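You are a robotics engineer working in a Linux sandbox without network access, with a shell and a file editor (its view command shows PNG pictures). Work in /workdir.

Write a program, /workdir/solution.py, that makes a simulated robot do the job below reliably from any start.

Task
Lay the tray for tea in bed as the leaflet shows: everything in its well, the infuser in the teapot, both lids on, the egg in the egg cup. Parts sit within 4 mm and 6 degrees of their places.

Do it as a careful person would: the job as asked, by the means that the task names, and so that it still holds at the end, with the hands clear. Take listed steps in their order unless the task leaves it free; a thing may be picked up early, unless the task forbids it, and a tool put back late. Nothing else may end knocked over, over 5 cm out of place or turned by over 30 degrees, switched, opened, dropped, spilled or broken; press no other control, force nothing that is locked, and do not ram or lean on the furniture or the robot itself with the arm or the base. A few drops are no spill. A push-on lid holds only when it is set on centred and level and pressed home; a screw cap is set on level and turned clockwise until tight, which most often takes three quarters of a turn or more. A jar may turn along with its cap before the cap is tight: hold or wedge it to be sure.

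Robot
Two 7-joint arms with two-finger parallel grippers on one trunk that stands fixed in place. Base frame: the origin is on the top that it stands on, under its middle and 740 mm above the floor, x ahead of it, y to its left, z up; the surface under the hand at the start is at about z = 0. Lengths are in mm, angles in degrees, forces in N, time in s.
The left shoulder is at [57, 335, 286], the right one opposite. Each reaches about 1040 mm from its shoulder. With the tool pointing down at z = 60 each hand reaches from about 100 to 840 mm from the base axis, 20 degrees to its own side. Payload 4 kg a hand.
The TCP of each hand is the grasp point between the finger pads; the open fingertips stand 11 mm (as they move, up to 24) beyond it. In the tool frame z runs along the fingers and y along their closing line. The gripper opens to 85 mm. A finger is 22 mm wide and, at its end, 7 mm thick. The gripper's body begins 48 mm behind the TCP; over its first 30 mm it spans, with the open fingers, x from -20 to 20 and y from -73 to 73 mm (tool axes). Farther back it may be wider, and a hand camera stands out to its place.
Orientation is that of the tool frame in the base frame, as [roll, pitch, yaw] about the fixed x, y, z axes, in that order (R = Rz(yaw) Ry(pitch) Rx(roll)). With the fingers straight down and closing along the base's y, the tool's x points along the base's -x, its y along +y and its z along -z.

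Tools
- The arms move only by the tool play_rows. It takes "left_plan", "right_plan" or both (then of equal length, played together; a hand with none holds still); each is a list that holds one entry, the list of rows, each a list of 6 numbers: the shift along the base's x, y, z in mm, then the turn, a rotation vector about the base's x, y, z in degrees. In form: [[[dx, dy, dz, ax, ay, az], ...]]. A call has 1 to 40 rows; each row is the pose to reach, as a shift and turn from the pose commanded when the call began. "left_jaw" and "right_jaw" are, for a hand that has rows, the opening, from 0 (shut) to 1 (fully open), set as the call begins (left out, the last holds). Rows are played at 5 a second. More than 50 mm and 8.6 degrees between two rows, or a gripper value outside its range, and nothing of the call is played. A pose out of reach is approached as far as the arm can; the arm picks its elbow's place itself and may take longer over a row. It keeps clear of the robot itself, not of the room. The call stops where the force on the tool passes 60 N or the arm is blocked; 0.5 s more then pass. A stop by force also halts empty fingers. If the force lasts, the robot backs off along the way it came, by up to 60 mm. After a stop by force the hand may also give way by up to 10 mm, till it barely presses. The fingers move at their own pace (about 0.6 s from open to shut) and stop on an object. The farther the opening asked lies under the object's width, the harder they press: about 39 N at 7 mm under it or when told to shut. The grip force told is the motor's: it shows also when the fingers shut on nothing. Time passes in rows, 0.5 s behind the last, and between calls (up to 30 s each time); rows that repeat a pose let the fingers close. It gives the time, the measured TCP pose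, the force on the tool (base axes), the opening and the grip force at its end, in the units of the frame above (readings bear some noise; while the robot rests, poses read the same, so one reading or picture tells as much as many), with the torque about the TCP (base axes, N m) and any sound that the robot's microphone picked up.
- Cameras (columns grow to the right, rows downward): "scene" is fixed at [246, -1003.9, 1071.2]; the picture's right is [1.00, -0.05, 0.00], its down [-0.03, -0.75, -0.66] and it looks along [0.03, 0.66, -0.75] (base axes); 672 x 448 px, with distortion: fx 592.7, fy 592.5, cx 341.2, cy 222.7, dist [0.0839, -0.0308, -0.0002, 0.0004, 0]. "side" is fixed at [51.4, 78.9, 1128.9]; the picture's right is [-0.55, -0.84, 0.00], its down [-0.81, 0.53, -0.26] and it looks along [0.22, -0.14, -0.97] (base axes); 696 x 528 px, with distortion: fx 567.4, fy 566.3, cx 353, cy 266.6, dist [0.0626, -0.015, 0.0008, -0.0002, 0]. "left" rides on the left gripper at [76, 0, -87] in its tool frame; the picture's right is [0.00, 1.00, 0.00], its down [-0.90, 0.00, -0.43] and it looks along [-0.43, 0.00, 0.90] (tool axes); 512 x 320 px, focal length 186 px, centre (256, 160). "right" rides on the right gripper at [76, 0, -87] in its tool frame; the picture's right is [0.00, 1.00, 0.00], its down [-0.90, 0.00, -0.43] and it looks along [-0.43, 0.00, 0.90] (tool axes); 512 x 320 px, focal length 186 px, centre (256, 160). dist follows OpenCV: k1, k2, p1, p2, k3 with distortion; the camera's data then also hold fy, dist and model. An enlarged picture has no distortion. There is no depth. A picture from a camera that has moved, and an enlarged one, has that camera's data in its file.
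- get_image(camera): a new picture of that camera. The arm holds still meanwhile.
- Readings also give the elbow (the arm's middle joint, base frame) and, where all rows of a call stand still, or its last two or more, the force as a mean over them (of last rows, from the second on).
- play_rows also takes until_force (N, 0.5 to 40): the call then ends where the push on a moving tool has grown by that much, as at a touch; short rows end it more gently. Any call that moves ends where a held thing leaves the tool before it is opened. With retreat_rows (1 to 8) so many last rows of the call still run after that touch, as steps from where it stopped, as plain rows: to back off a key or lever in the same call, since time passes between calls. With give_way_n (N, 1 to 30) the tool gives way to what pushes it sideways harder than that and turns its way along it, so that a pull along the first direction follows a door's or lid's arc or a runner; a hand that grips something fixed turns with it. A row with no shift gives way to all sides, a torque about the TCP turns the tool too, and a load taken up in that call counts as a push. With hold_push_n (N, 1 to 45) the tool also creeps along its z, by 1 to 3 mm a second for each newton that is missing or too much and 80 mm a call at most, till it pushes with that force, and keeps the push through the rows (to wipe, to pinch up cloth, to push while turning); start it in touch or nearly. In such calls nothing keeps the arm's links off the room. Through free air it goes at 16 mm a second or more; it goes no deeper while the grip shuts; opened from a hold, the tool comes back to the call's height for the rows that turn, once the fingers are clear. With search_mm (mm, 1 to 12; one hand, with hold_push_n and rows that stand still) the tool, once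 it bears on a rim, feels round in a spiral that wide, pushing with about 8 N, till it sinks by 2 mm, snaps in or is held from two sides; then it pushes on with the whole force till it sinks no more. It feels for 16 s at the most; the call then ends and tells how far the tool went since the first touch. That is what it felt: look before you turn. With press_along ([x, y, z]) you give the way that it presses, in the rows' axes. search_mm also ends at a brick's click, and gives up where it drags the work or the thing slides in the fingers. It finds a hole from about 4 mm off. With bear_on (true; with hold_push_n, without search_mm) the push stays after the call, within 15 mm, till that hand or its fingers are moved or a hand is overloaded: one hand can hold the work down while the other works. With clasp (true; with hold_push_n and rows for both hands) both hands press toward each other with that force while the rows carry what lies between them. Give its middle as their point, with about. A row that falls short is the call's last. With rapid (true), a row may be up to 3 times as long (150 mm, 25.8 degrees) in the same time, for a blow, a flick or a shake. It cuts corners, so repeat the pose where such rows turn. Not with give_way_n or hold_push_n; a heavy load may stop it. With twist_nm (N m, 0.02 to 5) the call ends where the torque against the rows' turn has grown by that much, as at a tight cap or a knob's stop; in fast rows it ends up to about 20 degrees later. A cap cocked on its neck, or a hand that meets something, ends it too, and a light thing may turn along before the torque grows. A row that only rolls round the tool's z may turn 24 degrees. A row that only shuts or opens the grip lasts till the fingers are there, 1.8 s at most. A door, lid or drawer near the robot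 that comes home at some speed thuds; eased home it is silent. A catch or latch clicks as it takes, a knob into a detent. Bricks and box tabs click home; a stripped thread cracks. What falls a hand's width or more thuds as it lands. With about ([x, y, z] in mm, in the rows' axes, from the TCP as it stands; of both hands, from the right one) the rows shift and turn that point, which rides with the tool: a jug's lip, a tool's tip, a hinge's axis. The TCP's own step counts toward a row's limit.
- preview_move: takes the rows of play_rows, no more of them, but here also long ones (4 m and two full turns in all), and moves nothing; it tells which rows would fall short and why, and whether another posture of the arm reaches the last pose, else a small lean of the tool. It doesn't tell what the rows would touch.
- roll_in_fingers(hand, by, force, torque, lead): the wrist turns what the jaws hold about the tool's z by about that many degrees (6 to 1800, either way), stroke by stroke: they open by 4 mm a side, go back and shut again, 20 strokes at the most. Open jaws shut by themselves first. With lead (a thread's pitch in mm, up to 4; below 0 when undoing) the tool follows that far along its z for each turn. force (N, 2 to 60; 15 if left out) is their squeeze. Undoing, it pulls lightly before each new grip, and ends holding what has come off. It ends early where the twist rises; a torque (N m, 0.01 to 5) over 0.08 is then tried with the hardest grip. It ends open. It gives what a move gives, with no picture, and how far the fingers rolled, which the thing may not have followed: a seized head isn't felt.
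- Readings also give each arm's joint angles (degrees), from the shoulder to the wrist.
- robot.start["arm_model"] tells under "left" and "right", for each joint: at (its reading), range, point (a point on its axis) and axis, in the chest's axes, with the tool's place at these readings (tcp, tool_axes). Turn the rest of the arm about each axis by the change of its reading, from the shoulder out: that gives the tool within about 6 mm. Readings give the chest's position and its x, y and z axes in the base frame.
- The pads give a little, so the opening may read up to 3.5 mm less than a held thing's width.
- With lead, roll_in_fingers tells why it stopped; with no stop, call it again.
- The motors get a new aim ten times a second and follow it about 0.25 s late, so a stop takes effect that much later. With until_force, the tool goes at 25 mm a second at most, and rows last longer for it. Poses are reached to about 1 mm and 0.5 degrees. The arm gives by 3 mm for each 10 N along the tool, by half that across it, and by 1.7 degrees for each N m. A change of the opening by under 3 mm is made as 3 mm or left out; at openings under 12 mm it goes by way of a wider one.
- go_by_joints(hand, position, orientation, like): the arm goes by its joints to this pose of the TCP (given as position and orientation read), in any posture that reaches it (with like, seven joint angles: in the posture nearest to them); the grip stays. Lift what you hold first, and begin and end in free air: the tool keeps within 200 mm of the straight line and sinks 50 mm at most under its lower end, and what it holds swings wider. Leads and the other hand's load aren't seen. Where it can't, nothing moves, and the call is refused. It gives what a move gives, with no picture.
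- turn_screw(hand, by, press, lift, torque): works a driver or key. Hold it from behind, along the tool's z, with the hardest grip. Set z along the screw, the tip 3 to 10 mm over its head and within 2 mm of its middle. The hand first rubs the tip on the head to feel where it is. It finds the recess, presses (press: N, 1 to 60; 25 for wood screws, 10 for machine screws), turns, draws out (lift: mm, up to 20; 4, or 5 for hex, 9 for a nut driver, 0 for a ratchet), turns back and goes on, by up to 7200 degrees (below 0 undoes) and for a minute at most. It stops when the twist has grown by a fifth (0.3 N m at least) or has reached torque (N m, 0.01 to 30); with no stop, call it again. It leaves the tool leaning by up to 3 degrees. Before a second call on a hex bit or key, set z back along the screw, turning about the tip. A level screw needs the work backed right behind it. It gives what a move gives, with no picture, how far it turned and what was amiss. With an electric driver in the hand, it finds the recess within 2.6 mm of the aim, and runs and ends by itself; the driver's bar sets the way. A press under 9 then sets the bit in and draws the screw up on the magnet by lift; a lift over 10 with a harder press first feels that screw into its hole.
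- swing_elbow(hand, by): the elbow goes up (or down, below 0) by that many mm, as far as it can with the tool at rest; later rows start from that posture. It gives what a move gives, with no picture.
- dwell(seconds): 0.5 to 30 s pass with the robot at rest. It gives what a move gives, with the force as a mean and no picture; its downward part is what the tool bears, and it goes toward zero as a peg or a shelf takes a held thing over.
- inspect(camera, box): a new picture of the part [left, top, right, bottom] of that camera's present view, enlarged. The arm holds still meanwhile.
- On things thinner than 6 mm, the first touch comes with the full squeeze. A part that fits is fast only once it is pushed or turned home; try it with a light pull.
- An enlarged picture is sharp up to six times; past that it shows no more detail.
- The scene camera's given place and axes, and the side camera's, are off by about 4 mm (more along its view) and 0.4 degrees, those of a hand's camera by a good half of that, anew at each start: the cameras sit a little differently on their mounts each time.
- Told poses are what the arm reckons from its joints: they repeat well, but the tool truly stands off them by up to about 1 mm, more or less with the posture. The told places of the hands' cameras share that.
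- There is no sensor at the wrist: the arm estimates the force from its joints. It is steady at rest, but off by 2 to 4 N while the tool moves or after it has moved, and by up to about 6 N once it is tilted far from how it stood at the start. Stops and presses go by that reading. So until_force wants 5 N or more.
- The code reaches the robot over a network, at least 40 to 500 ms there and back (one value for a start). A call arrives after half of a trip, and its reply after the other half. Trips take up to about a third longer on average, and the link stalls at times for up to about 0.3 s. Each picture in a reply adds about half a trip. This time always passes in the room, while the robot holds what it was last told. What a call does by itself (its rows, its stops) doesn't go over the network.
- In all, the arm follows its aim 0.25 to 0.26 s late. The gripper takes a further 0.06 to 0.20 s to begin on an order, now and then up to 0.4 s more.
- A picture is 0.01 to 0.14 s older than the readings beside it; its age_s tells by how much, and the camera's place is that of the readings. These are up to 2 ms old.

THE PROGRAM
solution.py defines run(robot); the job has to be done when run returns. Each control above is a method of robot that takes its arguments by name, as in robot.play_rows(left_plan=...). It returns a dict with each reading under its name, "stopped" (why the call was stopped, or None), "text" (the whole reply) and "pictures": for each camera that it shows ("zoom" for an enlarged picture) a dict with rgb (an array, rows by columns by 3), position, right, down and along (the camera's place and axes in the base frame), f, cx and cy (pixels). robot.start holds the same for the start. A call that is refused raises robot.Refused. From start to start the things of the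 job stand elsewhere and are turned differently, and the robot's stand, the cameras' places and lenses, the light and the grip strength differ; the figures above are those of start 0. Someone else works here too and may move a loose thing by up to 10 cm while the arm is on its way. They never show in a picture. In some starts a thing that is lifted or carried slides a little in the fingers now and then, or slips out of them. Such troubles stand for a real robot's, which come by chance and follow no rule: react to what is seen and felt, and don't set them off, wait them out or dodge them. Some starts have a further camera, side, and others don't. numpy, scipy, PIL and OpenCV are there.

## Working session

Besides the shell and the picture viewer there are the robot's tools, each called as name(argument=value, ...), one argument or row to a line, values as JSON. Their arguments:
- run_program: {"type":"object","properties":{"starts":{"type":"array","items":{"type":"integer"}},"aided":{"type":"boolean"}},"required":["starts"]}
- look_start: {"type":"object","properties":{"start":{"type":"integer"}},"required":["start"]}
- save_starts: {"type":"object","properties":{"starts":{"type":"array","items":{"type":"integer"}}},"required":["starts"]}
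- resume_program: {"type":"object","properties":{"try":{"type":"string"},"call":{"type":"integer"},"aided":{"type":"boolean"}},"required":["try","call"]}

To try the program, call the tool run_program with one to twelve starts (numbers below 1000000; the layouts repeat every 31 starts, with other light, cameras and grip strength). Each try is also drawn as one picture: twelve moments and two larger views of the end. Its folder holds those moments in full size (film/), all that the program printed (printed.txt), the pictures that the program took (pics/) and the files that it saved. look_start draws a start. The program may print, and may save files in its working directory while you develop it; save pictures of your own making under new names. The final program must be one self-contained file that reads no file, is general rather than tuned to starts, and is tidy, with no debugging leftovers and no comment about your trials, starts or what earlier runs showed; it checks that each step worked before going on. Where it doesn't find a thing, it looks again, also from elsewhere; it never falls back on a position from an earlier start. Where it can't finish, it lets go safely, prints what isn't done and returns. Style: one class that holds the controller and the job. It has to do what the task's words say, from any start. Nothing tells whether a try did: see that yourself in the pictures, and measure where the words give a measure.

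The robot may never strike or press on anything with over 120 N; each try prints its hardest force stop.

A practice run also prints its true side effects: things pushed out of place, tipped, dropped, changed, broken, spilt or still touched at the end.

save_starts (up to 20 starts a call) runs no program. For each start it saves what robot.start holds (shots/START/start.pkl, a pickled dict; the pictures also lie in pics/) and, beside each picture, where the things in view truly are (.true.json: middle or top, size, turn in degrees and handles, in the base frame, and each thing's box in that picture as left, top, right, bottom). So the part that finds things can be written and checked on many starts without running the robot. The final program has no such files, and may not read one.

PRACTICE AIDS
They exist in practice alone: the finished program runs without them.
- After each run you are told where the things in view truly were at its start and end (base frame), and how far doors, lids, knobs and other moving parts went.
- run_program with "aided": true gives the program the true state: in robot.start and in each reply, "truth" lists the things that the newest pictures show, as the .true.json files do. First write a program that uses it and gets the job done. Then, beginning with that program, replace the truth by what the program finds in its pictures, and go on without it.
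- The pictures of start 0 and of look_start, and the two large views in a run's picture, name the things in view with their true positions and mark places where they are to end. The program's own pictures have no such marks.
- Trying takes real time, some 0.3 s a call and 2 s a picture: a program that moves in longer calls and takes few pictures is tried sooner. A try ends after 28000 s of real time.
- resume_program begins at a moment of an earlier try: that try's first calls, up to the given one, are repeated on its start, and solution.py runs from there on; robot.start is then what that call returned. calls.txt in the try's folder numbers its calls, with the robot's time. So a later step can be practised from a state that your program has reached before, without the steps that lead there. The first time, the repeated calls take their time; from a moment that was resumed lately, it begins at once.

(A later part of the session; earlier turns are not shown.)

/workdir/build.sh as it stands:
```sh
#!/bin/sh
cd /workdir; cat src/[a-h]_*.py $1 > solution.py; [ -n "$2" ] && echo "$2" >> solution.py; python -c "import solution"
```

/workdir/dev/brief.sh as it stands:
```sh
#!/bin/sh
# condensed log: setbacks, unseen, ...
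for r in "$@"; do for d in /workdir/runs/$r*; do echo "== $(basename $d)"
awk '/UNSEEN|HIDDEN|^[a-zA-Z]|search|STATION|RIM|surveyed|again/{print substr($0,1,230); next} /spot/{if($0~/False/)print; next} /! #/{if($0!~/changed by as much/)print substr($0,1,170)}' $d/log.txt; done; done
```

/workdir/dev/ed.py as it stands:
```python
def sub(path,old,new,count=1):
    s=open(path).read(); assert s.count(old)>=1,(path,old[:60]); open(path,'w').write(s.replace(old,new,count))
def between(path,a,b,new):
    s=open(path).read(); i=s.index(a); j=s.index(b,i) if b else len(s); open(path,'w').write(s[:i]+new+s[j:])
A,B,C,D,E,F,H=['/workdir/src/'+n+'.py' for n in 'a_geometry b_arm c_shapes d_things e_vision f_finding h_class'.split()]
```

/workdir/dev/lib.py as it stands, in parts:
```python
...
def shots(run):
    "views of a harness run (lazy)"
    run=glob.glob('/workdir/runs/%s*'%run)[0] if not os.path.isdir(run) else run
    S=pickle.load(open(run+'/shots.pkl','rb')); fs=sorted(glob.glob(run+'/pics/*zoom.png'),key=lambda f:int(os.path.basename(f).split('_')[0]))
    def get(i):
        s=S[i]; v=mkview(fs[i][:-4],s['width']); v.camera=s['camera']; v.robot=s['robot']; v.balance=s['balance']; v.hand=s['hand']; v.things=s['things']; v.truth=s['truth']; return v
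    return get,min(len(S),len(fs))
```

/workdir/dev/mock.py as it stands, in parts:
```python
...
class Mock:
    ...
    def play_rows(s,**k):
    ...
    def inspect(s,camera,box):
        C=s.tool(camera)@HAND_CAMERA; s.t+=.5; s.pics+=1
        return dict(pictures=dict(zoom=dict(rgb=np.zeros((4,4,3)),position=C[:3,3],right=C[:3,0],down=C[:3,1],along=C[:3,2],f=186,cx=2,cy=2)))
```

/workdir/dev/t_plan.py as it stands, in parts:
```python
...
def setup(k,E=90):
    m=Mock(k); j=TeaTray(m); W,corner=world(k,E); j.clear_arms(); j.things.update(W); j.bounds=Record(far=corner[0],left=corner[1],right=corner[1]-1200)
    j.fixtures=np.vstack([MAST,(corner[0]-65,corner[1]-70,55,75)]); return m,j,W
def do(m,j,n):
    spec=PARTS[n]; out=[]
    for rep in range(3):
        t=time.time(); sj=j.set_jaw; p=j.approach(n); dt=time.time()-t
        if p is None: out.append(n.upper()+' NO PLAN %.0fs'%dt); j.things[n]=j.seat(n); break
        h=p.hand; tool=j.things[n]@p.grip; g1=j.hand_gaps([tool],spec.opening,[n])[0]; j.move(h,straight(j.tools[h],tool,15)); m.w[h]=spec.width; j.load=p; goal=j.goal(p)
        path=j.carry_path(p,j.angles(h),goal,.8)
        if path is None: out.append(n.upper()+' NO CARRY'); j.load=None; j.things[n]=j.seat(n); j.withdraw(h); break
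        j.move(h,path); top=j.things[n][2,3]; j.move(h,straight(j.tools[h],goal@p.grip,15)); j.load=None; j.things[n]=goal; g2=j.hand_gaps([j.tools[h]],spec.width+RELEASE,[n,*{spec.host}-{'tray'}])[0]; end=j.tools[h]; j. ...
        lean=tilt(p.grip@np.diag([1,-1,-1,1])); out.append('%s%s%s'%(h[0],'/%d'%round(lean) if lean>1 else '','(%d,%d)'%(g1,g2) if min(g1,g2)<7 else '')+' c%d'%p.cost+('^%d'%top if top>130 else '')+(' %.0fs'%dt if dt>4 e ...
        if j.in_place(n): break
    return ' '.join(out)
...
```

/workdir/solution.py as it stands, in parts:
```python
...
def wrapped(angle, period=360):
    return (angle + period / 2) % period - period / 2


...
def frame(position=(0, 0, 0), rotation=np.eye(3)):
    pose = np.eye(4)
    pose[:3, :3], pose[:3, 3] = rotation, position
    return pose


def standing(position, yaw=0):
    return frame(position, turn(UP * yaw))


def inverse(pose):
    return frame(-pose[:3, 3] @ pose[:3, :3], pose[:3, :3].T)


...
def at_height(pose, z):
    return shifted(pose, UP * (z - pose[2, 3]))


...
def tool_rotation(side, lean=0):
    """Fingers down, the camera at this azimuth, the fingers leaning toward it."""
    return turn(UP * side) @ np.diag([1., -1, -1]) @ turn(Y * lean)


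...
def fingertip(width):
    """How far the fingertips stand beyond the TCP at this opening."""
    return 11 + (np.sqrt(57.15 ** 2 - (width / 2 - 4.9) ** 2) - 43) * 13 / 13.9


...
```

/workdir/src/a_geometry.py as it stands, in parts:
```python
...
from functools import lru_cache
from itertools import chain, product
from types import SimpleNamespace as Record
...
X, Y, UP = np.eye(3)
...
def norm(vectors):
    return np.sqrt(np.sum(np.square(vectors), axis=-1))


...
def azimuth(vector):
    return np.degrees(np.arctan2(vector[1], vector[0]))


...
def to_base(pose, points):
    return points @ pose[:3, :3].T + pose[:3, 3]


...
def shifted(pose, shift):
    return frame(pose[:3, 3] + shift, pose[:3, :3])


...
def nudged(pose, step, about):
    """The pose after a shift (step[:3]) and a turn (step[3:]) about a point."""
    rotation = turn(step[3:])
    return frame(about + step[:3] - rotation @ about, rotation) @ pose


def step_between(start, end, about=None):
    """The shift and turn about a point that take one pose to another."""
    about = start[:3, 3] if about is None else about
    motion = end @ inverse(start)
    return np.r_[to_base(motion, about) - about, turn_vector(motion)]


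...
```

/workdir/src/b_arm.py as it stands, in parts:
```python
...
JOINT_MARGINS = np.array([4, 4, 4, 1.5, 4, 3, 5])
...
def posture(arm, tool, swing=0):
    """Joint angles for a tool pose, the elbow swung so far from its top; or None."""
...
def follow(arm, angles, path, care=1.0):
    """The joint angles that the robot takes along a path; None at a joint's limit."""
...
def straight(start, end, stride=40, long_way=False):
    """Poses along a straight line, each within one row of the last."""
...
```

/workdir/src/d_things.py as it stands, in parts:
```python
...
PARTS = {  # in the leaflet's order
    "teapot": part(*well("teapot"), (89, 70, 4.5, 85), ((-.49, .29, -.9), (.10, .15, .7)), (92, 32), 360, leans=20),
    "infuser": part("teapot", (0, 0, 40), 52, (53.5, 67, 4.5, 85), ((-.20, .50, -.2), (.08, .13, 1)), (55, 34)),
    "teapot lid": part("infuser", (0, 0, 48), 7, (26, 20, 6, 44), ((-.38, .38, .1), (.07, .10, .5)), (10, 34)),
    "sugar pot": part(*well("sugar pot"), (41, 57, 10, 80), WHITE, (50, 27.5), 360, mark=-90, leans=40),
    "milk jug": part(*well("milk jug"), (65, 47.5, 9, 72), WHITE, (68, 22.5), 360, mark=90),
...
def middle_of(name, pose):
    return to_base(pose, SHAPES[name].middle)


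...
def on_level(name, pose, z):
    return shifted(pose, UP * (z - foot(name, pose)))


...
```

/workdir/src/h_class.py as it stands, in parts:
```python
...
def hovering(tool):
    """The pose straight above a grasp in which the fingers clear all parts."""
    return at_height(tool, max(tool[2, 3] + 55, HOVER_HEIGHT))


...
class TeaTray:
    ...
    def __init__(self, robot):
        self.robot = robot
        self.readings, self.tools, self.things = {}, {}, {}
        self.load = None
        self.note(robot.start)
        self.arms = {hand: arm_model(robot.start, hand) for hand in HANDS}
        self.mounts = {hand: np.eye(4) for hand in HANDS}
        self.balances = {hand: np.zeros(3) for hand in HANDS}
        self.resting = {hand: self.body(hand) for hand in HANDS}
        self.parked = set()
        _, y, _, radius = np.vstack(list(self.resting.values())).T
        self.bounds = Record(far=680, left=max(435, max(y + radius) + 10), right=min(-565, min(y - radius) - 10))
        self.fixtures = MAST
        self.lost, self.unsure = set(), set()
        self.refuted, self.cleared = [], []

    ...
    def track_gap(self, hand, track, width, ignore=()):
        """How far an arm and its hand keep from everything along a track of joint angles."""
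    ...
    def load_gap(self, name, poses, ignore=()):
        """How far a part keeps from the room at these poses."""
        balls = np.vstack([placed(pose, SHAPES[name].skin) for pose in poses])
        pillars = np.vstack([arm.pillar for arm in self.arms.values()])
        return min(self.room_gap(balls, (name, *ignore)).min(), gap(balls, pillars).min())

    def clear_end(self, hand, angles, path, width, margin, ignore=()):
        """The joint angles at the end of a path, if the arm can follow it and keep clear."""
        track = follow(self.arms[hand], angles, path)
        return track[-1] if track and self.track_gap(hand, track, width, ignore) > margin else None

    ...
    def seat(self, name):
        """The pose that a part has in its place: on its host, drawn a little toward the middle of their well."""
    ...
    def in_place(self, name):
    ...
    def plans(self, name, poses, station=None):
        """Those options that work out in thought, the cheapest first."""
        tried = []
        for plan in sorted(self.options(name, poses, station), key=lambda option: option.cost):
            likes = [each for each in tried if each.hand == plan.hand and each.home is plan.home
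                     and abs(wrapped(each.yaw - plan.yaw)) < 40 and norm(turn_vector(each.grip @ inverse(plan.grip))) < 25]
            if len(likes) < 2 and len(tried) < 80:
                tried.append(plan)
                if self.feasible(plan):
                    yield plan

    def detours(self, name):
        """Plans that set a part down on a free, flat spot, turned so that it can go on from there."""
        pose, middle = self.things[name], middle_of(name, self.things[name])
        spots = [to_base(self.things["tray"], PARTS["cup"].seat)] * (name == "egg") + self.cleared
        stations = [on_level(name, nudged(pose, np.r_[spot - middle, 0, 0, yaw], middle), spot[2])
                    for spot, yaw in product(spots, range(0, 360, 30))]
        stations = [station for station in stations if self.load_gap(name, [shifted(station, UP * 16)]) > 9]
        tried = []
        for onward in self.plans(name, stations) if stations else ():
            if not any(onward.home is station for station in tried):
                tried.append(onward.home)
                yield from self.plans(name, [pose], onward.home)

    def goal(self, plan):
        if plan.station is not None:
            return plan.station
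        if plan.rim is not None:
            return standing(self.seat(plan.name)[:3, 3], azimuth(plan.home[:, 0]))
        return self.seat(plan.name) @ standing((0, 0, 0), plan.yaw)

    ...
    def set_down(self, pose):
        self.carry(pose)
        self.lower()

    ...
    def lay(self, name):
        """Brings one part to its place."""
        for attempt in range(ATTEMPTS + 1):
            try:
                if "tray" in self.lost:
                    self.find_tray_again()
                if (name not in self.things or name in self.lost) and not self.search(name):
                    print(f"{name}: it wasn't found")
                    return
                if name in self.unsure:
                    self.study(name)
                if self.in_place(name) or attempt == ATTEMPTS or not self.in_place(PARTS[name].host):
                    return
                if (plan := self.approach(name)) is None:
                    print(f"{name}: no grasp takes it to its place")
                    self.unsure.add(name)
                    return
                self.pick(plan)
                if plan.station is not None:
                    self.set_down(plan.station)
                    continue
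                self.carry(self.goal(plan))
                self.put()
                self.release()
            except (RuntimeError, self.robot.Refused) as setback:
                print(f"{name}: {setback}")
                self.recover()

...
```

```bash
cd /workdir; cat > /tmp/st4.py <<'EOF'
import os; os.environ['LIB']='1'
exec(open('/workdir/dev/t_plan.py').read())
m,j,W=setup(13,270); n='egg'; spec=PARTS[n]
for q in list(PARTS)[:8]: j.cleared.append(j.things[q][:3,3]); j.things[q]=j.seat(q)
j.feasible0=j.feasible; c=[0]
def f(p,care=1.):
    r=j.feasible0(p); a=j.arms[p.hand]; T=p.home@p.grip; E_=j.goal(p)@p.grip; q0=posture(a,hovering(T)); why=''
    if q0 is None: why='hover'
    else:
        q=j.clear_end(p.hand,q0,straight(hovering(T),T,15),spec.opening,1.9,[n])
        if q is None: why='descent'
        else:
            up=shifted(T,UP*100); over=shifted(E_,UP*70); keep=JOINT_MARGINS.copy(); JOINT_MARGINS[:]=-60
            tr=follow(a,q,straight(T,up,20)+straight(up,over,20)+straight(over,E_,15)); JOINT_MARGINS[:]=keep
            if tr: tr=np.array(tr); why='slack %s gap %.0f q %s -> %s / %s'%(np.minimum(tr-a.limits[0],a.limits[1]-tr).min(0).round().astype(int)[3:],j.track_gap(p.hand,tr,41,[n,'egg cup']),q.astype(int)[[0,2,4,6]],tr[-1].astype(int)[[0,2,4,6]],posture(a,E_).astype(int)[[0,2,4,6]])
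    c[0]+=1
    if c[0]%3==0 or r: print(int(r),p.hand[0],p.hold[:2],p.home[:2,3].astype(int),round(azimuth(-T[:3,2])),'to',round(azimuth(-E_[:3,2])),'c%d'%p.cost,why)
    if c[0]>54: sys.exit()
    return r
j.feasible=f
next(j.detours(n))
EOF
python /tmp/st4.py
```

```text
1 l (0, -35) [ 231 -521] 66 to -84 c59 slack [57 85 14 52] gap 13 q [ 60  -2 -91 125] -> [ 88  44 -23  33] / [71  0  7 10]
0 l (0, -45) [ 133 -423] 36 to -159 c61 slack [ 48 115  49  60] gap -100 q [ 61  -1 -60 115] -> [119  44   7  66] / [93  0 45 33]
0 r (0, -35) [ 411 -374] -144 to -69 c63 hover
0 l (0, -55) [ 245 -524] 96 to -174 c63 slack [ 39 123  36 117] gap -101 q [ 72  -4 -18  27] -> [111  16  51  30] / [100   0  62  22]
1 l (0, -45) [ 133 -423] 36 to -84 c64 slack [ 43 115   1  60] gap 1 q [ 61  -1 -60 115] -> [ 84  41 -20  29] / [71  0  8 11]
0 l (180, 55) [307 250] -114 to -159 c64 slack [ 12 134  55  56] gap -85 q [66  2 42  9] -> [ 123   46    9 -118] / [  97    0   49 -152]
0 l (0, -55) [ 377 -416] 66 to -174 c65 slack [ 38 126  42  83] gap -93 q [ 50  -2 -49  93] -> [126  40  28  50] / [100   0  62  22]
1 l (0, -35) [ 231 -521] 66 to 126 c65 slack [ 5 85 30 18] gap 9 q [ 60  -2 -91 125] -> [ 91  24   4 153] / [ 73   0 156   4]
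0 l (0, -45) [ 125 -628] 66 to -159 c65 slack [ 20 127  38 105] gap -100 q [ 74  -3 -48  70] -> [114  35  17  57] / [93  0 45 33]
1 l (0, -35) [ 231 -521] 66 to -54 c66 slack [56 85  9 52] gap 9 q [ 60  -2 -91 125] -> [ 79  44 -35  14] / [62  0 -4 -7]
0 l (0, -35) [ 125 -628] 66 to -174 c66 slack [32 97 43 75] gap -91 q [ 72  -3 -78 101] -> [118  44   4  83] / [89  0 52 41]
0 l (180, 55) [ 69 157] 6 to -159 c66 slack [ 10 142  49  37] gap -107 q [ 27  -2 -34  -1] -> [ 111   23   32 -138] / [  97    0   49 -152]
1 r (345, -35) [ 231 -521] 75 to 126 c66 slack [  7 117  52   4] gap 9 q [ 26   2  59 147] -> [77 -1 32 20] / [79  0 31 21]
0 r (0, -45) [324 227] -174 to -69 c67 descent
1 l (0, -45) [ 530 -560] 126 to -84 c67 slack [ 16 156   2 149] gap 21 q [ 65   2  18 -26] -> [ 68 -10  16   6] / [71  0  8 11]
1 r (345, -105) [379 349] -57 to -117 c96 slack [ 30 143  41 126] gap 3 q [ 59   0 -15 -45] -> [-29   9 -32   8] / [-35   0 -23   1]
```

```bash
cd /workdir; python - <<'EOF'
exec(open('/workdir/dev/ed.py').read())
between(H,'    def detours(self','    def goal','''    def detours(self, name):
        """Plans that set a part down on a free, flat spot, turned so that it can go on from there."""
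        pose, middle = self.things[name], middle_of(name, self.things[name])
        spots = [to_base(self.things["tray"], PARTS["cup"].seat)] * (name == "egg") + self.cleared
        for spot in sorted(spots, key=lambda spot: norm(spot - middle) + 4 * max(330 - spot[0], 0))[:5]:
            stations = [on_level(name, nudged(pose, np.r_[spot - middle, 0, 0, yaw], middle), spot[2])
                        for yaw in range(0, 360, 30)]
            stations = [station for station in stations if self.load_gap(name, [shifted(station, UP * 16)]) > 9]
            for onward in islice(self.plans(name, stations), 3) if stations else ():
                yield from self.plans(name, [pose], onward.home)

''')
sub(A,'chain, product','chain, islice, product')
sub(H,'''            if len(likes) < 2 and len(tried) < 80:''','''            if len(likes) < 2 - (len(poses) > 1) and len(tried) < 80 - 50 * (len(poses) > 1):''')
EOF
(ONLY=egg E='[90,270]' timeout 560 python dev/t_plan.py 4 6 11 13 > /tmp/a.txt 2>&1 &  ONLY=egg E='[90,270]' timeout 560 python dev/t_plan.py 16 20 23 25 > /tmp/b.txt 2>&1; wait); cat /tmp/a.txt /tmp/b.txt
```

```text
4 90 l/105 c46 11s STATION [336. 252.] az -129 l/55(4,24) c77^200 8s | t 48 cpu 21
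4 270 l/90 c63^144 11s STATION [344. 240.] az -159 r/55(12,6) c70 | t 55 cpu 12
6 90 l/75(4,6) c73 6s STATION [291. 224.] az 12 l/35 c55 | t 57 cpu 7
6 270 l/35 c57 | t 30 cpu 2
11 90 l/105 c37 4s STATION [327. 265.] az -153 l/45(2,19) c100^160 8s | t 55 cpu 14
11 270 l/55(6,25) c73^200 | t 33 cpu 3
13 90 l/55(6,27) c70^160 | t 30 cpu 2
13 270 l/105 c35 STATION [346. 133.] az -174 r/55(16,6) c70 | t 53 cpu 5
16 90 l/75 c34 8s STATION [361. 248.] az -152 r/35 c66 | t 50 cpu 10
16 270 l/35 c58 | t 28 cpu 1
20 90 l/105(2,6) c81^144 17s STATION [ 315. -103.] az 178 l/55(5,21) c74 | t 56 cpu 19
20 270 l/65 c79 | t 32 cpu 4
23 90 l/105 c39 STATION [344. 241.] az -158 r/55(15,6) c71 | t 58 cpu 6
23 270 l/105 c38 STATION [344. 241.] az -158 r/55(15,6) c71 | t 57 cpu 6
25 90 l/55(6,19) c79 | t 32 cpu 3
25 270 l/105 c35 STATION [343. 294.] az -151 l/105 c31 16s STATION [343. 294.] az -151 l/105 c31 12s STATION [343. 294.] az -151 | t 49 cpu 30
```

```bash
cd /workdir; python - <<'EOF'
exec(open('/workdir/dev/ed.py').read())
sub(H,'''            stations = [station for station in stations if self.load_gap(name, [shifted(station, UP * 16)]) > 9]
''','''            stations = [station for station in stations if self.load_gap(name, [shifted(station, UP * 16)]) > 9
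                        and all(norm(step_between(station, used)) > 25 for used in self.stations)]
''')
sub(H,"self.refuted, self.cleared = [], []","self.refuted, self.cleared, self.stations = [], [], []")
sub(H,"                    self.set_down(plan.station)\n","                    self.stations.append(plan.station)\n                    self.set_down(plan.station)\n")
sub('dev/t_plan.py',"        if j.in_place(n): break","        if p.station is not None: j.stations.append(p.station)\n        if j.in_place(n): break")
EOF
ONLY=egg E='[270]' python dev/t_plan.py 25 & python dev/t_plan.py 0 1 9 14 21; wait; ./build.sh dev/harness.py
```

```text
0 90 r c33 l c33 r/20 c36 r c36 r(54,6) c40 r/10 c37 l/10 c27 l c29 l c29 l c33 | t 184 cpu 16
1 90 r c33 r/20 c31 r c30 r c41 l c44 r/10 c36 l/10 c26 l c28 l/10 c32 l c26 | t 193 cpu 14
25 270 l/105 c35 STATION [343. 294.] az -151 l/105 c37 22s STATION [318. 308.] az -91 r/55(3,13) c83^160 | t 70 cpu 31
9 90 r c32 l c27 r/20 c36 r c39 r c37 l c31 l/10 c26 l c30 l/30 c39 l c33 | t 184 cpu 10
14 90 r c33 r c26 r/20 c37 r c38 r/20 c50 l/20 c41 l/10 c26 l c28 l/20 c33 l c33 | t 171 cpu 9
21 90 r c32 l c31 l c32 r c31 r/10 c45 l/20 c40 l/10 c26 l c28 egg absent l c33 | t 170 cpu 8
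```

run_program(
  starts=[0,14,21,13],
  aided=true,
)

```text
start 0: the program ran to its end; ended at 309 s after 164 calls; force stops 0; side effects: none; picture: runs/017_start0/film.png
truly, at the start (base frame, mm): bamboo bed tray middle [313.0, -15.0, 18.0], turned -90.0 degrees; small green teapot middle [389.0, -277.0, 54.0], turned 12.0 degrees; yellow cup middle [378.0, 296.0, 42.0], turned 170.0 degrees; white milk jug middle [562.0, -433.0, 34.0], turned 135.0 degrees; white sugar pot middle [352.0, -435.0, 31.0], turned -21.0 degrees; blue egg cup middle [513.0, 314.0, 23.0], turned 54.0 degrees; red sand timer middle [290.0, 325.0, 47.0], turned 56.0 degrees; steel infuser middle [198.0, -287.0, 36.0], turned -129.0 degrees; green teapot lid middle [236.0, -393.0, 24.0], turned -165.0 degrees; white sugar lid middle [201.0, 278.0, 24.0], turned 72.0 degrees; boiled egg middle [320.0, 422.0, 27.0], turned 114.0 degrees; tea tray leaflet middle [593.0, 25.0, 133.0], turned -90.0 degrees; white egg board middle [318.0, 290.0, 10.0], turned -90.0 degrees; succulent middle [670.0, 515.0, 53.0], turned -160.0 degrees; white china board middle [347.0, -320.0, 4.0], turned 12.0 degrees
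truly, at the end (base frame, mm): bamboo bed tray middle [313.0, -15.0, 18.0], turned -90.0 degrees; small green teapot middle [359.0, 46.0, 52.0], turned -90.0 degrees; yellow cup middle [378.0, 296.0, 42.0], turned 170.0 degrees; white milk jug middle [562.0, -433.0, 34.0], turned 135.0 degrees; white sugar pot middle [375.0, -151.0, 31.0], turned -90.0 degrees; blue egg cup middle [513.0, 314.0, 23.0], turned 54.0 degrees; red sand timer middle [290.0, 325.0, 47.0], turned 56.0 degrees; steel infuser middle [362.0, 47.0, 74.0], turned -103.0 degrees; green teapot lid middle [361.0, 47.0, 110.0], turned -75.0 degrees; white sugar lid middle [201.0, 278.0, 24.0], turned 72.0 degrees; boiled egg middle [320.0, 422.0, 27.0], turned 114.0 degrees; tea tray leaflet middle [593.0, 25.0, 133.0], turned -90.0 degrees; white china board middle [347.0, -320.0, 4.0], turned 12.0 degrees
CRASH
['infuser', 'teapot lid', 'milk jug', 'sugar lid', 'timer', 'egg cup', 'egg', 'cup']

start 14: the program ran to its end; ended at 586 s after 373 calls; force stops 0; side effects: none; picture: runs/017_start14/film.png
truly, at the start (base frame, mm): bamboo bed tray middle [335.0, -13.0, 18.0], turned -89.0 degrees; small green teapot middle [391.0, -280.0, 54.0], turned 13.0 degrees; yellow cup middle [390.0, 300.0, 42.0], turned 180.0 degrees; white milk jug middle [611.0, -305.0, 34.0], turned 16.0 degrees; white sugar pot middle [349.0, -386.0, 33.0], turned 13.0 degrees; blue egg cup middle [318.0, 230.0, 31.0], turned 180.0 degrees; red sand timer middle [288.0, 295.0, 47.0], turned 180.0 degrees; steel infuser middle [312.0, -507.0, 28.0], turned 166.0 degrees; green teapot lid middle [230.0, -370.0, 24.0], turned -106.0 degrees; white sugar lid middle [183.0, 464.0, 16.0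], turned 139.0 degrees; boiled egg middle [233.0, 350.0, 37.0], turned -180.0 degrees; tea tray leaflet middle [607.0, -20.0, 133.0], turned -92.0 degrees; white egg board middle [318.0, 290.0, 10.0], turned -90.0 degrees; white china board middle [350.0, -324.0, 4.0], turned 13.0 degrees
truly, at the end (base frame, mm): bamboo bed tray middle [335.0, -13.0, 18.0], turned -89.0 degrees; small green teapot middle [381.0, 49.0, 52.0], turned -89.0 degrees; yellow cup middle [299.0, -101.0, 40.0], turned -89.0 degrees; white milk jug middle [411.0, -79.0, 40.0], turned -89.0 degrees; white sugar pot middle [399.0, -148.0, 31.0], turned -90.0 degrees; blue egg cup middle [269.0, 17.0, 29.0], turned 136.0 degrees; red sand timer middle [268.0, 101.0, 45.0], turned 151.0 degrees; steel infuser middle [380.0, 50.0, 74.0], turned -118.0 degrees; green teapot lid middle [381.0, 50.0, 110.0], turned -75.0 degrees; white sugar lid middle [399.0, -147.0, 65.0], turned 65.0 degrees; boiled egg middle [270.0, 16.0, 53.0], turned 70.0 degrees; white egg board middle [319.0, 289.0, 10.0], turned -90.0 degrees; white china board middle [350.0, -324.0, 4.0], turned 13.0 degrees
[]

start 21: the program ran to its end; ended at 657 s after 337 calls; force stops 0; side effects: none; picture: runs/017_start21/film.png
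truly, at the start (base frame, mm): bamboo bed tray middle [313.0, -15.0, 18.0], turned -90.0 degrees; small green teapot middle [384.0, -361.0, 54.0], turned 4.0 degrees; yellow cup middle [390.0, 300.0, 42.0], turned 180.0 degrees; white milk jug middle [649.0, -286.0, 34.0], turned -39.0 degrees; white sugar pot middle [411.0, -476.0, 31.0], turned -138.0 degrees; blue egg cup middle [318.0, 230.0, 31.0], turned 180.0 degrees; red sand timer middle [288.0, 295.0, 47.0], turned 180.0 degrees; steel infuser middle [225.0, -303.0, 36.0], turned -48.0 degrees; green teapot lid middle [146.0, -151.0, 16.0], turned 1.0 degrees; white sugar lid middle [189.0, 472.0, 16.0], turned -83.0 degrees; tea tray leaflet middle [586.0, 20.0, 133.0], turned -86.0 degrees; white egg board middle [318.0, 290.0, 10.0], turned -90.0 degrees; succulent middle [670.0, 515.0, 53.0], turned -160.0 degrees; white china board middle [384.0, -368.0, 4.0], turned 8.0 degrees
truly, at the end (base frame, mm): bamboo bed tray middle [313.0, -15.0, 18.0], turned -90.0 degrees; small green teapot middle [360.0, 47.0, 52.0], turned -91.0 degrees; yellow cup middle [275.0, -103.0, 40.0], turned -90.0 degrees; white milk jug middle [388.0, -83.0, 40.0], turned -90.0 degrees; white sugar pot middle [376.0, -151.0, 31.0], turned -90.0 degrees; blue egg cup middle [247.0, 15.0, 29.0], turned 135.0 degrees; red sand timer middle [248.0, 99.0, 45.0], turned 150.0 degrees; steel infuser middle [358.0, 46.0, 74.0], turned -14.0 degrees; green teapot lid middle [359.0, 46.0, 109.0], turned 34.0 degrees; white sugar lid middle [375.0, -151.0, 65.0], turned -158.0 degrees; boiled egg middle [247.0, 14.0, 53.0], turned 155.0 degrees; white egg board middle [318.0, 290.0, 10.0], turned -90.0 degrees; white china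 board middle [384.0, -368.0, 4.0], turned 8.0 degrees
[]

start 13: the program ran to its end; ended at 1691 s after 854 calls; force stops 0; side effects: none; picture: runs/017_start13/film.png
truly, at the start (base frame, mm): bamboo bed tray middle [313.0, -115.0, 18.0], turned -90.0 degrees; small green teapot middle [389.0, -391.0, 54.0], turned 8.0 degrees; yellow cup middle [390.0, 200.0, 42.0], turned 180.0 degrees; white milk jug middle [515.0, -529.0, 34.0], turned -5.0 degrees; white sugar pot middle [156.0, -407.0, 29.0], turned -169.0 degrees; blue egg cup middle [318.0, 130.0, 31.0], turned 180.0 degrees; red sand timer middle [296.0, 225.0, 47.0], turned 178.0 degrees; steel infuser middle [137.0, -603.0, 28.0], turned -96.0 degrees; green teapot lid middle [243.0, -496.0, 24.0], turned -172.0 degrees; white sugar lid middle [98.0, 160.0, 16.0], turned -67.0 degrees; boiled egg middle [351.0, 347.0, 19.0], turned 6.0 degrees; tea tray leaflet middle [585.0, -74.0, 133.0], turned -87.0 degrees; white egg board middle [318.0, 190.0, 10.0], turned -90.0 degrees; white china board middle [345.0, -432.0, 4.0], turned 8.0 degrees
truly, at the end (base frame, mm): bamboo bed tray middle [313.0, -115.0, 18.0], turned -90.0 degrees; small green teapot middle [373.0, -386.0, 54.0], turned 33.0 degrees; yellow cup middle [275.0, -203.0, 40.0], turned -90.0 degrees; white milk jug middle [387.0, -183.0, 40.0], turned -89.0 degrees; white sugar pot middle [375.0, -251.0, 31.0], turned -91.0 degrees; blue egg cup middle [247.0, -86.0, 29.0], turned 166.0 degrees; red sand timer middle [247.0, -1.0, 45.0], turned 151.0 degrees; steel infuser middle [137.0, -603.0, 28.0], turned -96.0 degrees; green teapot lid middle [243.0, -496.0, 24.0], turned -172.0 degrees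; white sugar lid middle [375.0, -250.0, 65.0], turned -141.0 degrees; boiled egg middle [248.0, -85.0, 53.0], turned 95.0 degrees; white china board middle [345.0, -432.0, 4.0], turned 8.0 degrees; white egg board middle [318.0, 190.0, 10.0], turned -90.0 degrees
['teapot', 'infuser', 'teapot lid', 'sugar pot', 'milk jug', 'sugar lid', 'timer']
```

```bash
cd /workdir; dev/brief.sh 017_start0 017_start14 017_start21; grep -A12 Traceback runs/017_start0/log.txt | tail -8 | cut -c1-170; dev/brief.sh 017_start13 | cut -c1-170 | head -50
```

```text
== 017_start0
   72 surveyed [740, 580, -620] tray ERR [ 0.7 -1.6 -0.1] yaw -0.1 ttilt 0 leaflet ERR [ 1.5 -1.8 -0.2] yaw -0.0  egg ERR [ 1.5 -1.5  0.3] yaw 0.0 ttilt 0 1 [670.0, 515.0, 53.0]
      ! #43 stopped in row 13 (right hand): the held thing left the tool; the commanded pose is now th 
teapot: the right arm was stopped: stopped in row 13 (right hand): the held thing left the tool; the commanded pose is now the measured one
  116 #44 p18 search teapot
        p65 infuser HIDDEN s0.00 c0.00 n0 tilt 0.4 off [ -2.7   1.4  -0.7 119.9] ERR [-0.  -0.8 -0.5] yaw -0.0 ttilt 0 
      spot ['infuser'] False lost {'infuser'} []
infuser: it isn't where it was
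  300 #158 p66 search infuser
Traceback (most recent call last):
  File "solution.py", line 1283, in search
TypeError: can't multiply sequence by non-int of type 'numpy.bool'
end 308.7 cpu 51
TRUE teapot 1.0/0/0, infuser 3.0/0/0, teapot lid 2.1/0/0, sugar pot 1.0/0/0, milk jug 390.9/-135/0 BAD, sugar lid 463.8/-0/0 BAD, timer 229.1/26/0 BAD, egg cup 400.2/-0/0 BAD, egg 414.3/-0/0 BAD, cup 412.0/-100/0 BAD
== 017_start14
      spot ['teapot', 'infuser'] False lost set() ['egg ring']
   69 surveyed [736, 580, -620] tray ERR [ 0.  -0.2 -0.1] yaw -0.2 ttilt 0 leaflet ERR [ 0.7 -0.9 -0. ] yaw 0.0 t egg ERR [ 0.6 -0.  -2.5] yaw 0.0 ttilt 1 10 [670.0, 515.0, 53.0]
      ! #43 stopped in row 12 (right hand): the held thing left the tool; the commanded pose is now th 
teapot: the right arm was stopped: stopped in row 12 (right hand): the held thing left the tool; the commanded pose is now the measured one
  111 #44 p18 search teapot
      ! #62 stopped in row 3 (right hand): the held thing left the tool; the commanded pose is now the 
teapot: the right arm was stopped: stopped in row 3 (right hand): the held thing left the tool; the commanded pose is now the measured one
  144 #63 p25 search teapot
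      ! #83 stopped in row 3 (right hand): the held thing left the tool; the commanded pose is now the 
teapot: the right arm was stopped: stopped in row 3 (right hand): the held thing left the tool; the commanded pose is now the measured one
  172 #84 p33 search teapot
      ! #146 MOVED teapot lid [230.0, -370.0, 24.0] -> [294.0, -295.0, 24.0] tilt 0
        p61 teapot lid UNSEEN s0.12 c0.07 n145 tilt 0.9 [ 230.8 -370.3    8. ] ERR [-63.2 -75.   -0.5] yaw -0.0 ttilt 0 
teapot lid: the teapot lid isn't where it was
  258 #148 p62 search teapot lid
      ! #187 stopped in row 5 (right hand): the held thing left the tool; the commanded pose is now the 
sugar pot: the right arm was stopped: stopped in row 5 (right hand): the held thing left the tool; the commanded pose is now the measured one
  320 #189 p80 search sugar pot
The tray is laid.
end 586.1 cpu 76
TRUE teapot 1.3/0/0, infuser 0.5/-0/0, teapot lid 1.2/0/0, sugar pot 1.2/-1/0, milk jug 0.7/0/0, sugar lid 0.6/-0/0, timer 1.0/0/0, egg cup 1.4/-0/0, egg 1.5/-0/1, cup 0.6/0/0
== 017_start21
   80 surveyed [740, 580, -620] tray ERR [ 1.  -0.7 -0.1] yaw -0.1 ttilt 0 leaflet ERR [ 1.8 -0.9 -0. ] yaw -0.0  egg ERR [ 1.1  0.2 -1.4] yaw 0.0 ttilt 0 1 [670.0, 515.0, 53.0]
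      ! #43 stopped in row 4 (right hand): the held thing left the tool; the commanded pose is now the 
teapot: the right arm was stopped: stopped in row 4 (right hand): the held thing left the tool; the commanded pose is now the measured one
  125 #44 p18 search teapot
        p47 infuser HIDDEN s0.00 c0.55 n0 tilt 0.5 off [  0.3  -1.9  -1.4 119.8] ERR [ 1.3 -1.  -0.6] yaw 0.0 ttilt 0 
        p49 infuser HIDDEN s0.00 c0.00 n0 tilt 0.5 off [  0.4  -2.1  -1.4 119.8] ERR [ 1.3 -1.  -0.6] yaw 0.0 ttilt 0 
      ! #224 MOVED teapot lid [358.0, 47.0, 110.0] -> [358.0, 46.0, 219.0] tilt 2
      ! #227 MOVED teapot lid [358.0, 46.0, 220.0] -> [358.0, 47.0, 166.0] tilt 0
      ! #230 MOVED teapot lid [358.0, 47.0, 166.0] -> [360.0, 46.0, 110.0] tilt 0
The tray is laid.
end 656.3 cpu 70
TRUE teapot 1.0/-1/0, infuser 1.5/0/0, teapot lid 1.1/-0/0, sugar pot 1.4/0/0, milk jug 0.0/0/0, sugar lid 1.1/0/0, timer 1.4/0/0, egg cup 0.5/-0/0, egg 1.0/-0/0, cup 0.5/0/0
    self.lay(names[0])
    ~~~~~~~~^^^^^^^^^^
  File "solution.py", line 1762, in g
    r=f(*a,**kw)
  File "solution.py", line 1673, in lay
    if (name not in self.things or name in self.lost) and not self.search(name):
                                                              ~~~~~~~~~~~^^^^^^
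  File "solution.py", line 1762, in g
== 017_start13
   79 surveyed [740, 484, -716] tray ERR [ 0.2 -0.7 -0. ] yaw -0.1 ttilt 0 leaflet ERR [0.1 0.3 0.1] yaw -0.4 tti egg ERR [1.2 0.3 1.4] yaw 0.0 ttilt 98 100 [670.0, 415.0
      ! #44 stopped in row 3 (right hand): the held thing left the tool; the commanded pose is now the 
teapot: the right arm was stopped: stopped in row 3 (right hand): the held thing left the tool; the commanded pose is now the measured one
  125 #45 p18 search teapot
      ! #63 stopped in row 3 (right hand): the held thing left the tool; the commanded pose is now the 
teapot: the right arm was stopped: stopped in row 3 (right hand): the held thing left the tool; the commanded pose is now the measured one
  162 #64 p25 search teapot
      ! #82 stopped in row 3 (right hand): the held thing left the tool; the commanded pose is now the 
teapot: the right arm was stopped: stopped in row 3 (right hand): the held thing left the tool; the commanded pose is now the measured one
  198 #83 p32 search teapot
      ! #101 stopped in row 3 (right hand): the held thing left the tool; the commanded pose is now the 
teapot: the right arm was stopped: stopped in row 3 (right hand): the held thing left the tool; the commanded pose is now the measured one
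  236 #102 p39 search teapot
      ! #120 stopped in row 3 (right hand): the held thing left the tool; the commanded pose is now the 
teapot: the right arm was stopped: stopped in row 3 (right hand): the held thing left the tool; the commanded pose is now the measured one
  273 #121 p46 search teapot
      ! #139 stopped in row 3 (right hand): the held thing left the tool; the commanded pose is now the 
teapot: the right arm was stopped: stopped in row 3 (right hand): the held thing left the tool; the commanded pose is now the measured one
  310 #140 p53 search teapot
      ! #158 stopped in row 3 (right hand): the held thing left the tool; the commanded pose is now the 
teapot: the right arm was stopped: stopped in row 3 (right hand): the held thing left the tool; the commanded pose is now the measured one
  348 #159 p60 search teapot
      ! #177 stopped in row 3 (right hand): the held thing left the tool; the commanded pose is now the 
teapot: the right arm was stopped: stopped in row 3 (right hand): the held thing left the tool; the commanded pose is now the measured one
  383 #178 p67 search teapot
egg: the right arm has no clear way back
egg: the right arm has no clear way back
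egg: the right arm has no clear way back
egg: the right arm has no clear way back
egg: the right arm has no clear way back
egg: the right arm has no clear way back
egg: the right arm has no clear way back
egg: the right arm has no clear way back
egg: the right arm has no clear way back
egg: the right arm has no clear way back
cup: the right arm has no clear way back
cup: the right arm has no clear way back
cup: the right arm has no clear way back
cup: the right arm has no clear way back
cup: the right arm has no clear way back
cup: the right arm has no clear way back
cup: the right arm has no clear way back
cup: the right arm has no clear way back
      ! #387 stopped in row 3 (right hand): the held thing left the tool; the commanded pose is now the 
teapot: the right arm was stopped: stopped in row 3 (right hand): the held thing left the tool; the commanded pose is now the measured one
  744 #388 p158 search teapot
      ! #406 stopped in row 3 (right hand): the held thing left the tool; the commanded pose is now the 
teapot: the right arm was stopped: stopped in row 3 (right hand): the held thing left the tool; the commanded pose is now the measured one
  781 #407 p165 search teapot
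```

```bash
cd /workdir; for r in 0 14 21 13; do echo == $r; sed -n '/lay teapot$/,/lay infuser/p' runs/017_start$r/log.txt | grep -B1 -A2 'jaw' | grep -v '^--' | grep -v carry | cut -c1-135 | head -16; done; grep -n '' runs/017_start13/calls.txt | sed -n '40,46p' | cut -c1-260; cat dev/x3.py | head -30 | cut -c1-200
```

```text
== 0
        p17 teapot ok s0.67 c0.66 n321 tilt 0.5 [ 388.5 -277.2    9.3] ERR [-0.4  0.2  1.3] yaw -0.1 ttilt 0 
      jaw right 0 69.2 38.6 lean 0
      ! #43 stopped in row 13 (right hand): the held thing left the tool; the commanded pose is now th 
  115 #43 p18 recover 
      jaw right 0 0.0 29.9 lean 0
  116 #44 p18 search teapot
        p20 teapot ok s0.64 c0.52 n1029 tilt 0.5 [369.8 -80.2  15.6] ERR [ 0.7 -1.8  1.6] yaw -0.0 ttilt 0 
        p24 teapot ok s0.71 c0.51 n319 tilt 0.5 [369.3 -79.5  15.3] ERR [ 0.3 -1.1  1.3] yaw -0.3 ttilt 0 
      jaw right 0 69.7 39.0 lean 0
  154 #62 p25 put 
== 14
        p17 teapot ok s0.64 c0.58 n317 tilt 0.3 [ 390.7 -280.7    8.8] ERR [-0.1 -0.5  0.8] yaw -0.0 ttilt 0 
      jaw right 0 69.6 28.6 lean 0
      ! #43 stopped in row 12 (right hand): the held thing left the tool; the commanded pose is now th 
  110 #43 p18 recover 
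      jaw right 0 0.0 22.5 lean 0
  111 #44 p18 search teapot
        p20 teapot ok s0.66 c0.46 n1021 tilt 0.3 [ 384.5 -101.9   15. ] ERR [ 0.4 -0.8  1. ] yaw 0.2 ttilt 0 
        p24 teapot ok s0.71 c0.41 n320 tilt 0.3 [ 384.3 -101.9   14.8] ERR [ 0.4 -0.6  0.8] yaw 0.2 ttilt 0 
      jaw right 0 69.6 28.5 lean 0
      ! #62 stopped in row 3 (right hand): the held thing left the tool; the commanded pose is now the 
  144 #62 p25 recover 
      jaw right 0 0.0 22.6 lean 0
  144 #63 p25 search teapot
  153 #70 p28 study teapot
        p32 teapot ok s0.71 c0.41 n323 tilt 0.4 [ 384.2 -103.4   15.1] ERR [-0.7 -1.1  1.1] yaw 0.0 ttilt 0 
      jaw right 0 69.2 28.4 lean 0
== 21
        p17 teapot ok s0.66 c0.63 n311 tilt 0.3 [ 384.5 -361.9    8.8] ERR [ 0.5 -0.7  0.8] yaw -0.3 ttilt 0 
      jaw right 0 69.5 23.0 lean 1
      ! #43 stopped in row 4 (right hand): the held thing left the tool; the commanded pose is now the 
  124 #43 p18 recover 
      jaw right 0 0.0 16.3 lean 1
  125 #44 p18 search teapot
  136 #51 p21 study teapot
        p25 teapot ok s0.65 c0.63 n312 tilt 0.3 [ 391.3 -344.8    9. ] ERR [ 0.2 -0.6  1. ] yaw 0.1 ttilt 0 
      jaw right 0 70.3 22.4 lean 1
  162 #64 p26 put 
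== 13
        p17 teapot ok s0.56 c0.59 n313 tilt 0.3 [ 388.9 -390.8    8.7] ERR [-0.2  0.5  0.7] yaw -0.2 ttilt 0 
      jaw right 0 69.4 23.6 lean 0
      ! #44 stopped in row 3 (right hand): the held thing left the tool; the commanded pose is now the 
  124 #44 p18 recover 
      jaw right 0 0.0 19.2 lean 0
  125 #45 p18 search teapot
        p20 teapot ok s0.47 c0.64 n1080 tilt 0.5 [ 390.4 -390.8    8.5] ERR [-0.1  0.2  0.5] yaw 0.4 ttilt 0 
        p24 teapot ok s0.53 c0.58 n315 tilt 0.6 [ 389.3 -390.4    8.6] ERR [-0.6  1.1  0.6] yaw 0.2 ttilt 0 
      jaw right 0 69.4 23.7 lean 0
      ! #63 stopped in row 3 (right hand): the held thing left the tool; the commanded pose is now the 
  161 #63 p25 recover 
      jaw right 0 0.0 18.8 lean 0
  162 #64 p25 search teapot
        p27 teapot ok s0.48 c0.63 n1077 tilt 0.7 [ 390.3 -390.6    8.4] ERR [-0.2  0.4  0.4] yaw 0.0 ttilt 0 
        p31 teapot ok s0.53 c0.55 n314 tilt 0.5 [ 388.9 -390.3    8.6] ERR [-0.9  1.   0.6] yaw -0.3 ttilt 0 
      jaw right 0 69.4 23.6 lean 0
40:40 116.5 s inspect
41:41 119.6 s play_rows
42:42 120.0 s inspect
43:43 122.4 s play_rows
44:44 123.9 s play_rows
45:45 125.0 s play_rows
46:46 126.4 s play_rows
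def tip(w): return 11+(np.sqrt(57.15**2-(w/2-4.9)**2)-43.0)*13/13.9
def run(robot):
    import sys; sys.stdout=open("log.txt","w",buffering=1)
    x=X(robot)
    x.joints('left',[400,200,330],toolR(0)); x.joints('right',[400,-330,330],toolR(0))
    for c in('scene','side','left','right'): x.upd(robot.get_image(camera=c))
    def tr(n): t=x.T[n]; return np.array([t['centre'][0],t['centre'][1],t['foot_top_z'][0]]),t['yaw']
    x.joints('left',[500,330,60],toolR(90))
    for w in (85,60,40,20,0):
        x.jaw('left',w); x.line('left',[500,330,tip(w)+5]); x.line('left',[500,330,tip(w)-6],step=1,until_force=6); print('tip',tip(w)); x.upd(robot.dwell(seconds=.5)); x.show('left','dwell'); x.line(
    x.jaw('left',85);x.line('left',[500,330,200]);x.joints('left',[400,200,330],toolR(0))
    c,ty=tr('bamboo bed tray'); Rt=rot([0,0,1],ty)
    def well(u,v,z): return c+Rt@[u,v,z]
    def pp(h,n,off,az,lean,w,depth,top,goal,dyaw,opening=85,high=130):
        print('=====',n)
        o,yaw=tr(n); o=o+rot([0,0,1],yaw)@off; R=toolR(az,lean); g=o+[0,0,top-depth]-R[:,2]*tip(w)
        x.joints(h,g+[0,0,90],R); x.jaw(h,opening); x.zoom(h,o+[0,0,top/2],70)
        x.line(h,g,step=20); x.zoom(h,o+[0,0,top/2],70); x.jaw(h,0)
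        x.line(h,g+[0,0,high],step=20); x.upd(robot.dwell(seconds=.5)); x.show(h,'dwell'); x.zoom(h,o+[0,0,top/2+high],70);print(x.T[n])
        D=rot([0,0,1],dyaw); g2=goal+D@(g-o); R2=D@R
        x.line(h,g2+[0,0,high],R2,step=30); x.line(h,g2+[0,0,16],R2,step=20); x.upd(robot.get_image(camera=h));print(x.T[n]); print('goal',g2)
        r=x.line(h,g2+[0,0,-6],R2,step=2,until_force=6); x.upd(robot.dwell(seconds=.5)); x.show(h,'dwell')
        x.jaw(h,min(85,max(w+10,20))); x.line(h,g2+[0,0,90],step=20); x.jaw(h,85); x.zoom(h,goal+[0,0,top/2],90); print(x.T[n],goal)
        x.line(h,[*g2[:2],260])
    _,y=tr('small green teapot'); tp=well(-62,45,5)
    pp('right','small green teapot',[0,0,0],y+0,0,68,7.5,92,tp,ty-y)
    tp=tr('small green teapot')[0]
    pp('right','steel infuser',[0,0,0],0,0,68,8,55,tp+[0,0,40],0)
    pp('right','green teapot lid',[0,0,0],-40,-15,20,11,31,tp+[0,0,88],40,40)
    pp('right','white sugar pot',[0,0,0],90,0,58,20,50,well(134,61,5),0)
```

```bash
cd /workdir; cat > dev/x7.py <<'EOF'


def run(robot):
    import sys; sys.stdout=open("log.txt","w",buffering=1); np.set_printoptions(precision=1,suppress=True)
    h='right'; S={}
    def note(r):
        S.update(r)
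        if h+'_position' in r: S['T']=frame(r[h+'_position'],Rotation.from_euler('xyz',r[h+'_orientation'],degrees=True).as_matrix())
        for t in r.get('truth') or []:
            if 'small green' in t['name']: S['pot']=t
        return r.get('stopped')
    def go(T,stride=20,**k):
        rows=[step_between(S['T'],p).tolist() for p in straight(S['T'],T,stride)]
        return note(robot.play_rows(right_plan=[rows],**k))
    def jaw(w): note(robot.play_rows(right_plan=[[[0]*6]],right_jaw=w/85))
    def pot():
        note(robot.inspect(camera=h,box=[0,0,512,320])); t=S['pot']; return standing(np.r_[t['centre'][:2],t['foot_top_z'][0]],t['yaw'])
    def test(tag,grip,opening):
        P=pot(); T=P@grip; jaw(opening); go(at_height(T,S['T'][2,3])); s=go(T,4,until_force=8); f0=S[h+'_contact_force']; jaw(0); w=S[h+'_gripper_width']; f1=S[h+'_contact_force']; T=S['T']
        s1=go(shifted(T,UP*14),5); out=[]
        for k in range(2):
            note(robot.dwell(seconds=4)); pot(); t=S['pot']; out.append((S[h+'_gripper_width'],S[h+'_contact_force'][2],t['foot_top_z'][0],t.get('tilt',0)))
        print(tag,'touch' if s else '','dz %.1f'%(T[2,3]-(P@grip)[2,3]),'w',w,'fz',f0[2],f1[2],'LEFT' if s1 else '',out)
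        go(shifted(T,UP*-1),3,until_force=7); jaw(opening); go(at_height(S['T'],140))
    note(robot.start); go(at_height(S['T'],140)); P=pot(); print(S['pot']); side=round(azimuth((inverse(P)@S['T'])[:,0])); print('side',side)
    for z in (85.5,84.5,83.5,82.5,81):
        test('neck tips %.1f'%z,frame(UP*(z+fingertip(70.5)),tool_rotation(side)),85)
    for x,z in ((78,50),(80,42),(72,60)):
        test('handle %d %d'%(x,z),frame((x,0,z+fingertip(10)),tool_rotation(180 if abs(wrapped(side-180))<90 else 0)),30)
    for z in (84,80):
        R=tool_rotation(side); test('wall %d'%z,frame(UP*(z+fingertip(7))+R@(0,32.5,0),R),28)
EOF
cat src/[a-b]_*.py dev/x7.py > solution.py; python -c "import solution"
```

```text
(no output)
```

resume_program(
  try="runs/017_start13",
  call=41,
  aided=true,
)

```text
start 13: the program ran to its end; ended at 382 s after 132 calls; force stops 0; side effects: none; picture: runs/018_start13/film.png
truly, at the start (base frame, mm): bamboo bed tray middle [313.0, -115.0, 18.0], turned -90.0 degrees; small green teapot middle [389.0, -391.0, 54.0], turned 8.0 degrees; yellow cup middle [390.0, 200.0, 42.0], turned 180.0 degrees; white milk jug middle [515.0, -529.0, 34.0], turned -5.0 degrees; white sugar pot middle [156.0, -407.0, 29.0], turned -169.0 degrees; blue egg cup middle [318.0, 130.0, 31.0], turned 180.0 degrees; red sand timer middle [296.0, 225.0, 47.0], turned 178.0 degrees; steel infuser middle [137.0, -603.0, 28.0], turned -96.0 degrees; green teapot lid middle [243.0, -496.0, 24.0], turned -172.0 degrees; white sugar lid middle [98.0, 160.0, 16.0], turned -67.0 degrees; boiled egg middle [351.0, 347.0, 19.0], turned 6.0 degrees; tea tray leaflet middle [585.0, -74.0, 133.0], turned -87.0 degrees; white egg board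 middle [318.0, 190.0, 10.0], turned -90.0 degrees; white china board middle [345.0, -432.0, 4.0], turned 8.0 degrees
truly, at the end (base frame, mm): bamboo bed tray middle [313.0, -115.0, 18.0], turned -90.0 degrees; small green teapot middle [413.0, -400.0, 54.0], turned 26.0 degrees; yellow cup middle [390.0, 200.0, 42.0], turned 180.0 degrees; white milk jug middle [515.0, -529.0, 34.0], turned -5.0 degrees; white sugar pot middle [156.0, -407.0, 29.0], turned -169.0 degrees; blue egg cup middle [318.0, 130.0, 31.0], turned 180.0 degrees; red sand timer middle [296.0, 225.0, 47.0], turned 178.0 degrees; steel infuser middle [137.0, -603.0, 28.0], turned -96.0 degrees; green teapot lid middle [243.0, -496.0, 24.0], turned -172.0 degrees; white sugar lid middle [98.0, 160.0, 16.0], turned -67.0 degrees; boiled egg middle [351.0, 347.0, 19.0], turned 6.0 degrees; white china board middle [345.0, -432.0, 4.0], turned 8.0 degrees; tea tray leaflet middle [585.0, -74.0, 133.0], turned -87.0 degrees; white egg board middle [318.0, 190.0, 10.0], turned -90.0 degrees; enamel mug middle [595.0, -802.0, 145.0], turned 180.0 degrees
```

```bash
cd /workdir; cat runs/018_start13/log.txt | cut -c1-220
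```

```text
{'name': 'small green teapot', 'centre': [389.0, -391.0, 54.0], 'size': [188.0, 112.0, 92.0], 'yaw': 8.0, 'tilt': 0, 'foot_top_z': [8.0, 100.0]}
side 60
neck tips 85.5  dz 1.3 w 68.6 fz -2.7 -0.7 LEFT [(0.0, -2.0, 8.0, 0), (0.0, -2.0, 8.0, 0)]
neck tips 84.5  dz 1.3 w 69.4 fz -3.2 -0.4 LEFT [(0.0, -2.5, 8.0, 0), (0.0, -2.6, 8.0, 0)]
neck tips 83.5  dz 1.3 w 69.8 fz -1.3 1.9 LEFT [(0.0, -1.4, 8.0, 0), (0.0, -1.4, 8.0, 0)]
neck tips 82.5  dz 0.8 w 70.6 fz -2.1 0.9 LEFT [(0.0, -1.4, 8.0, 0), (0.0, -1.4, 8.0, 0)]
neck tips 81.0  dz 1.1 w 71.0 fz -0.4 2.4  [(68.6, -5.1, 18.0, 0), (68.6, -5.1, 18.0, 0)]
handle 78 50  dz -0.4 w 10.1 fz -1.2 -1.3  [(10.1, -1.6, 2.0, 6), (10.1, -1.8, 2.0, 6)]
handle 80 42  dz 0.2 w 10.1 fz -2.5 -2.2  [(10.1, -2.1, 2.0, 6), (10.1, -2.2, 2.0, 6)]
handle 72 60  dz -0.1 w 10.1 fz 0.0 0.6  [(9.8, -1.9, 2.0, 7), (9.8, -1.9, 2.0, 7)]
wall 84  dz 0.3 w 7.0 fz -2.4 -2.1  [(7.0, -6.4, 20.0, 1), (7.0, -6.4, 20.0, 1)]
wall 80  dz 1.1 w 7.0 fz -2.9 -1.1  [(6.2, -6.0, 6.0, 13), (6.2, -6.0, 6.0, 13)]
```

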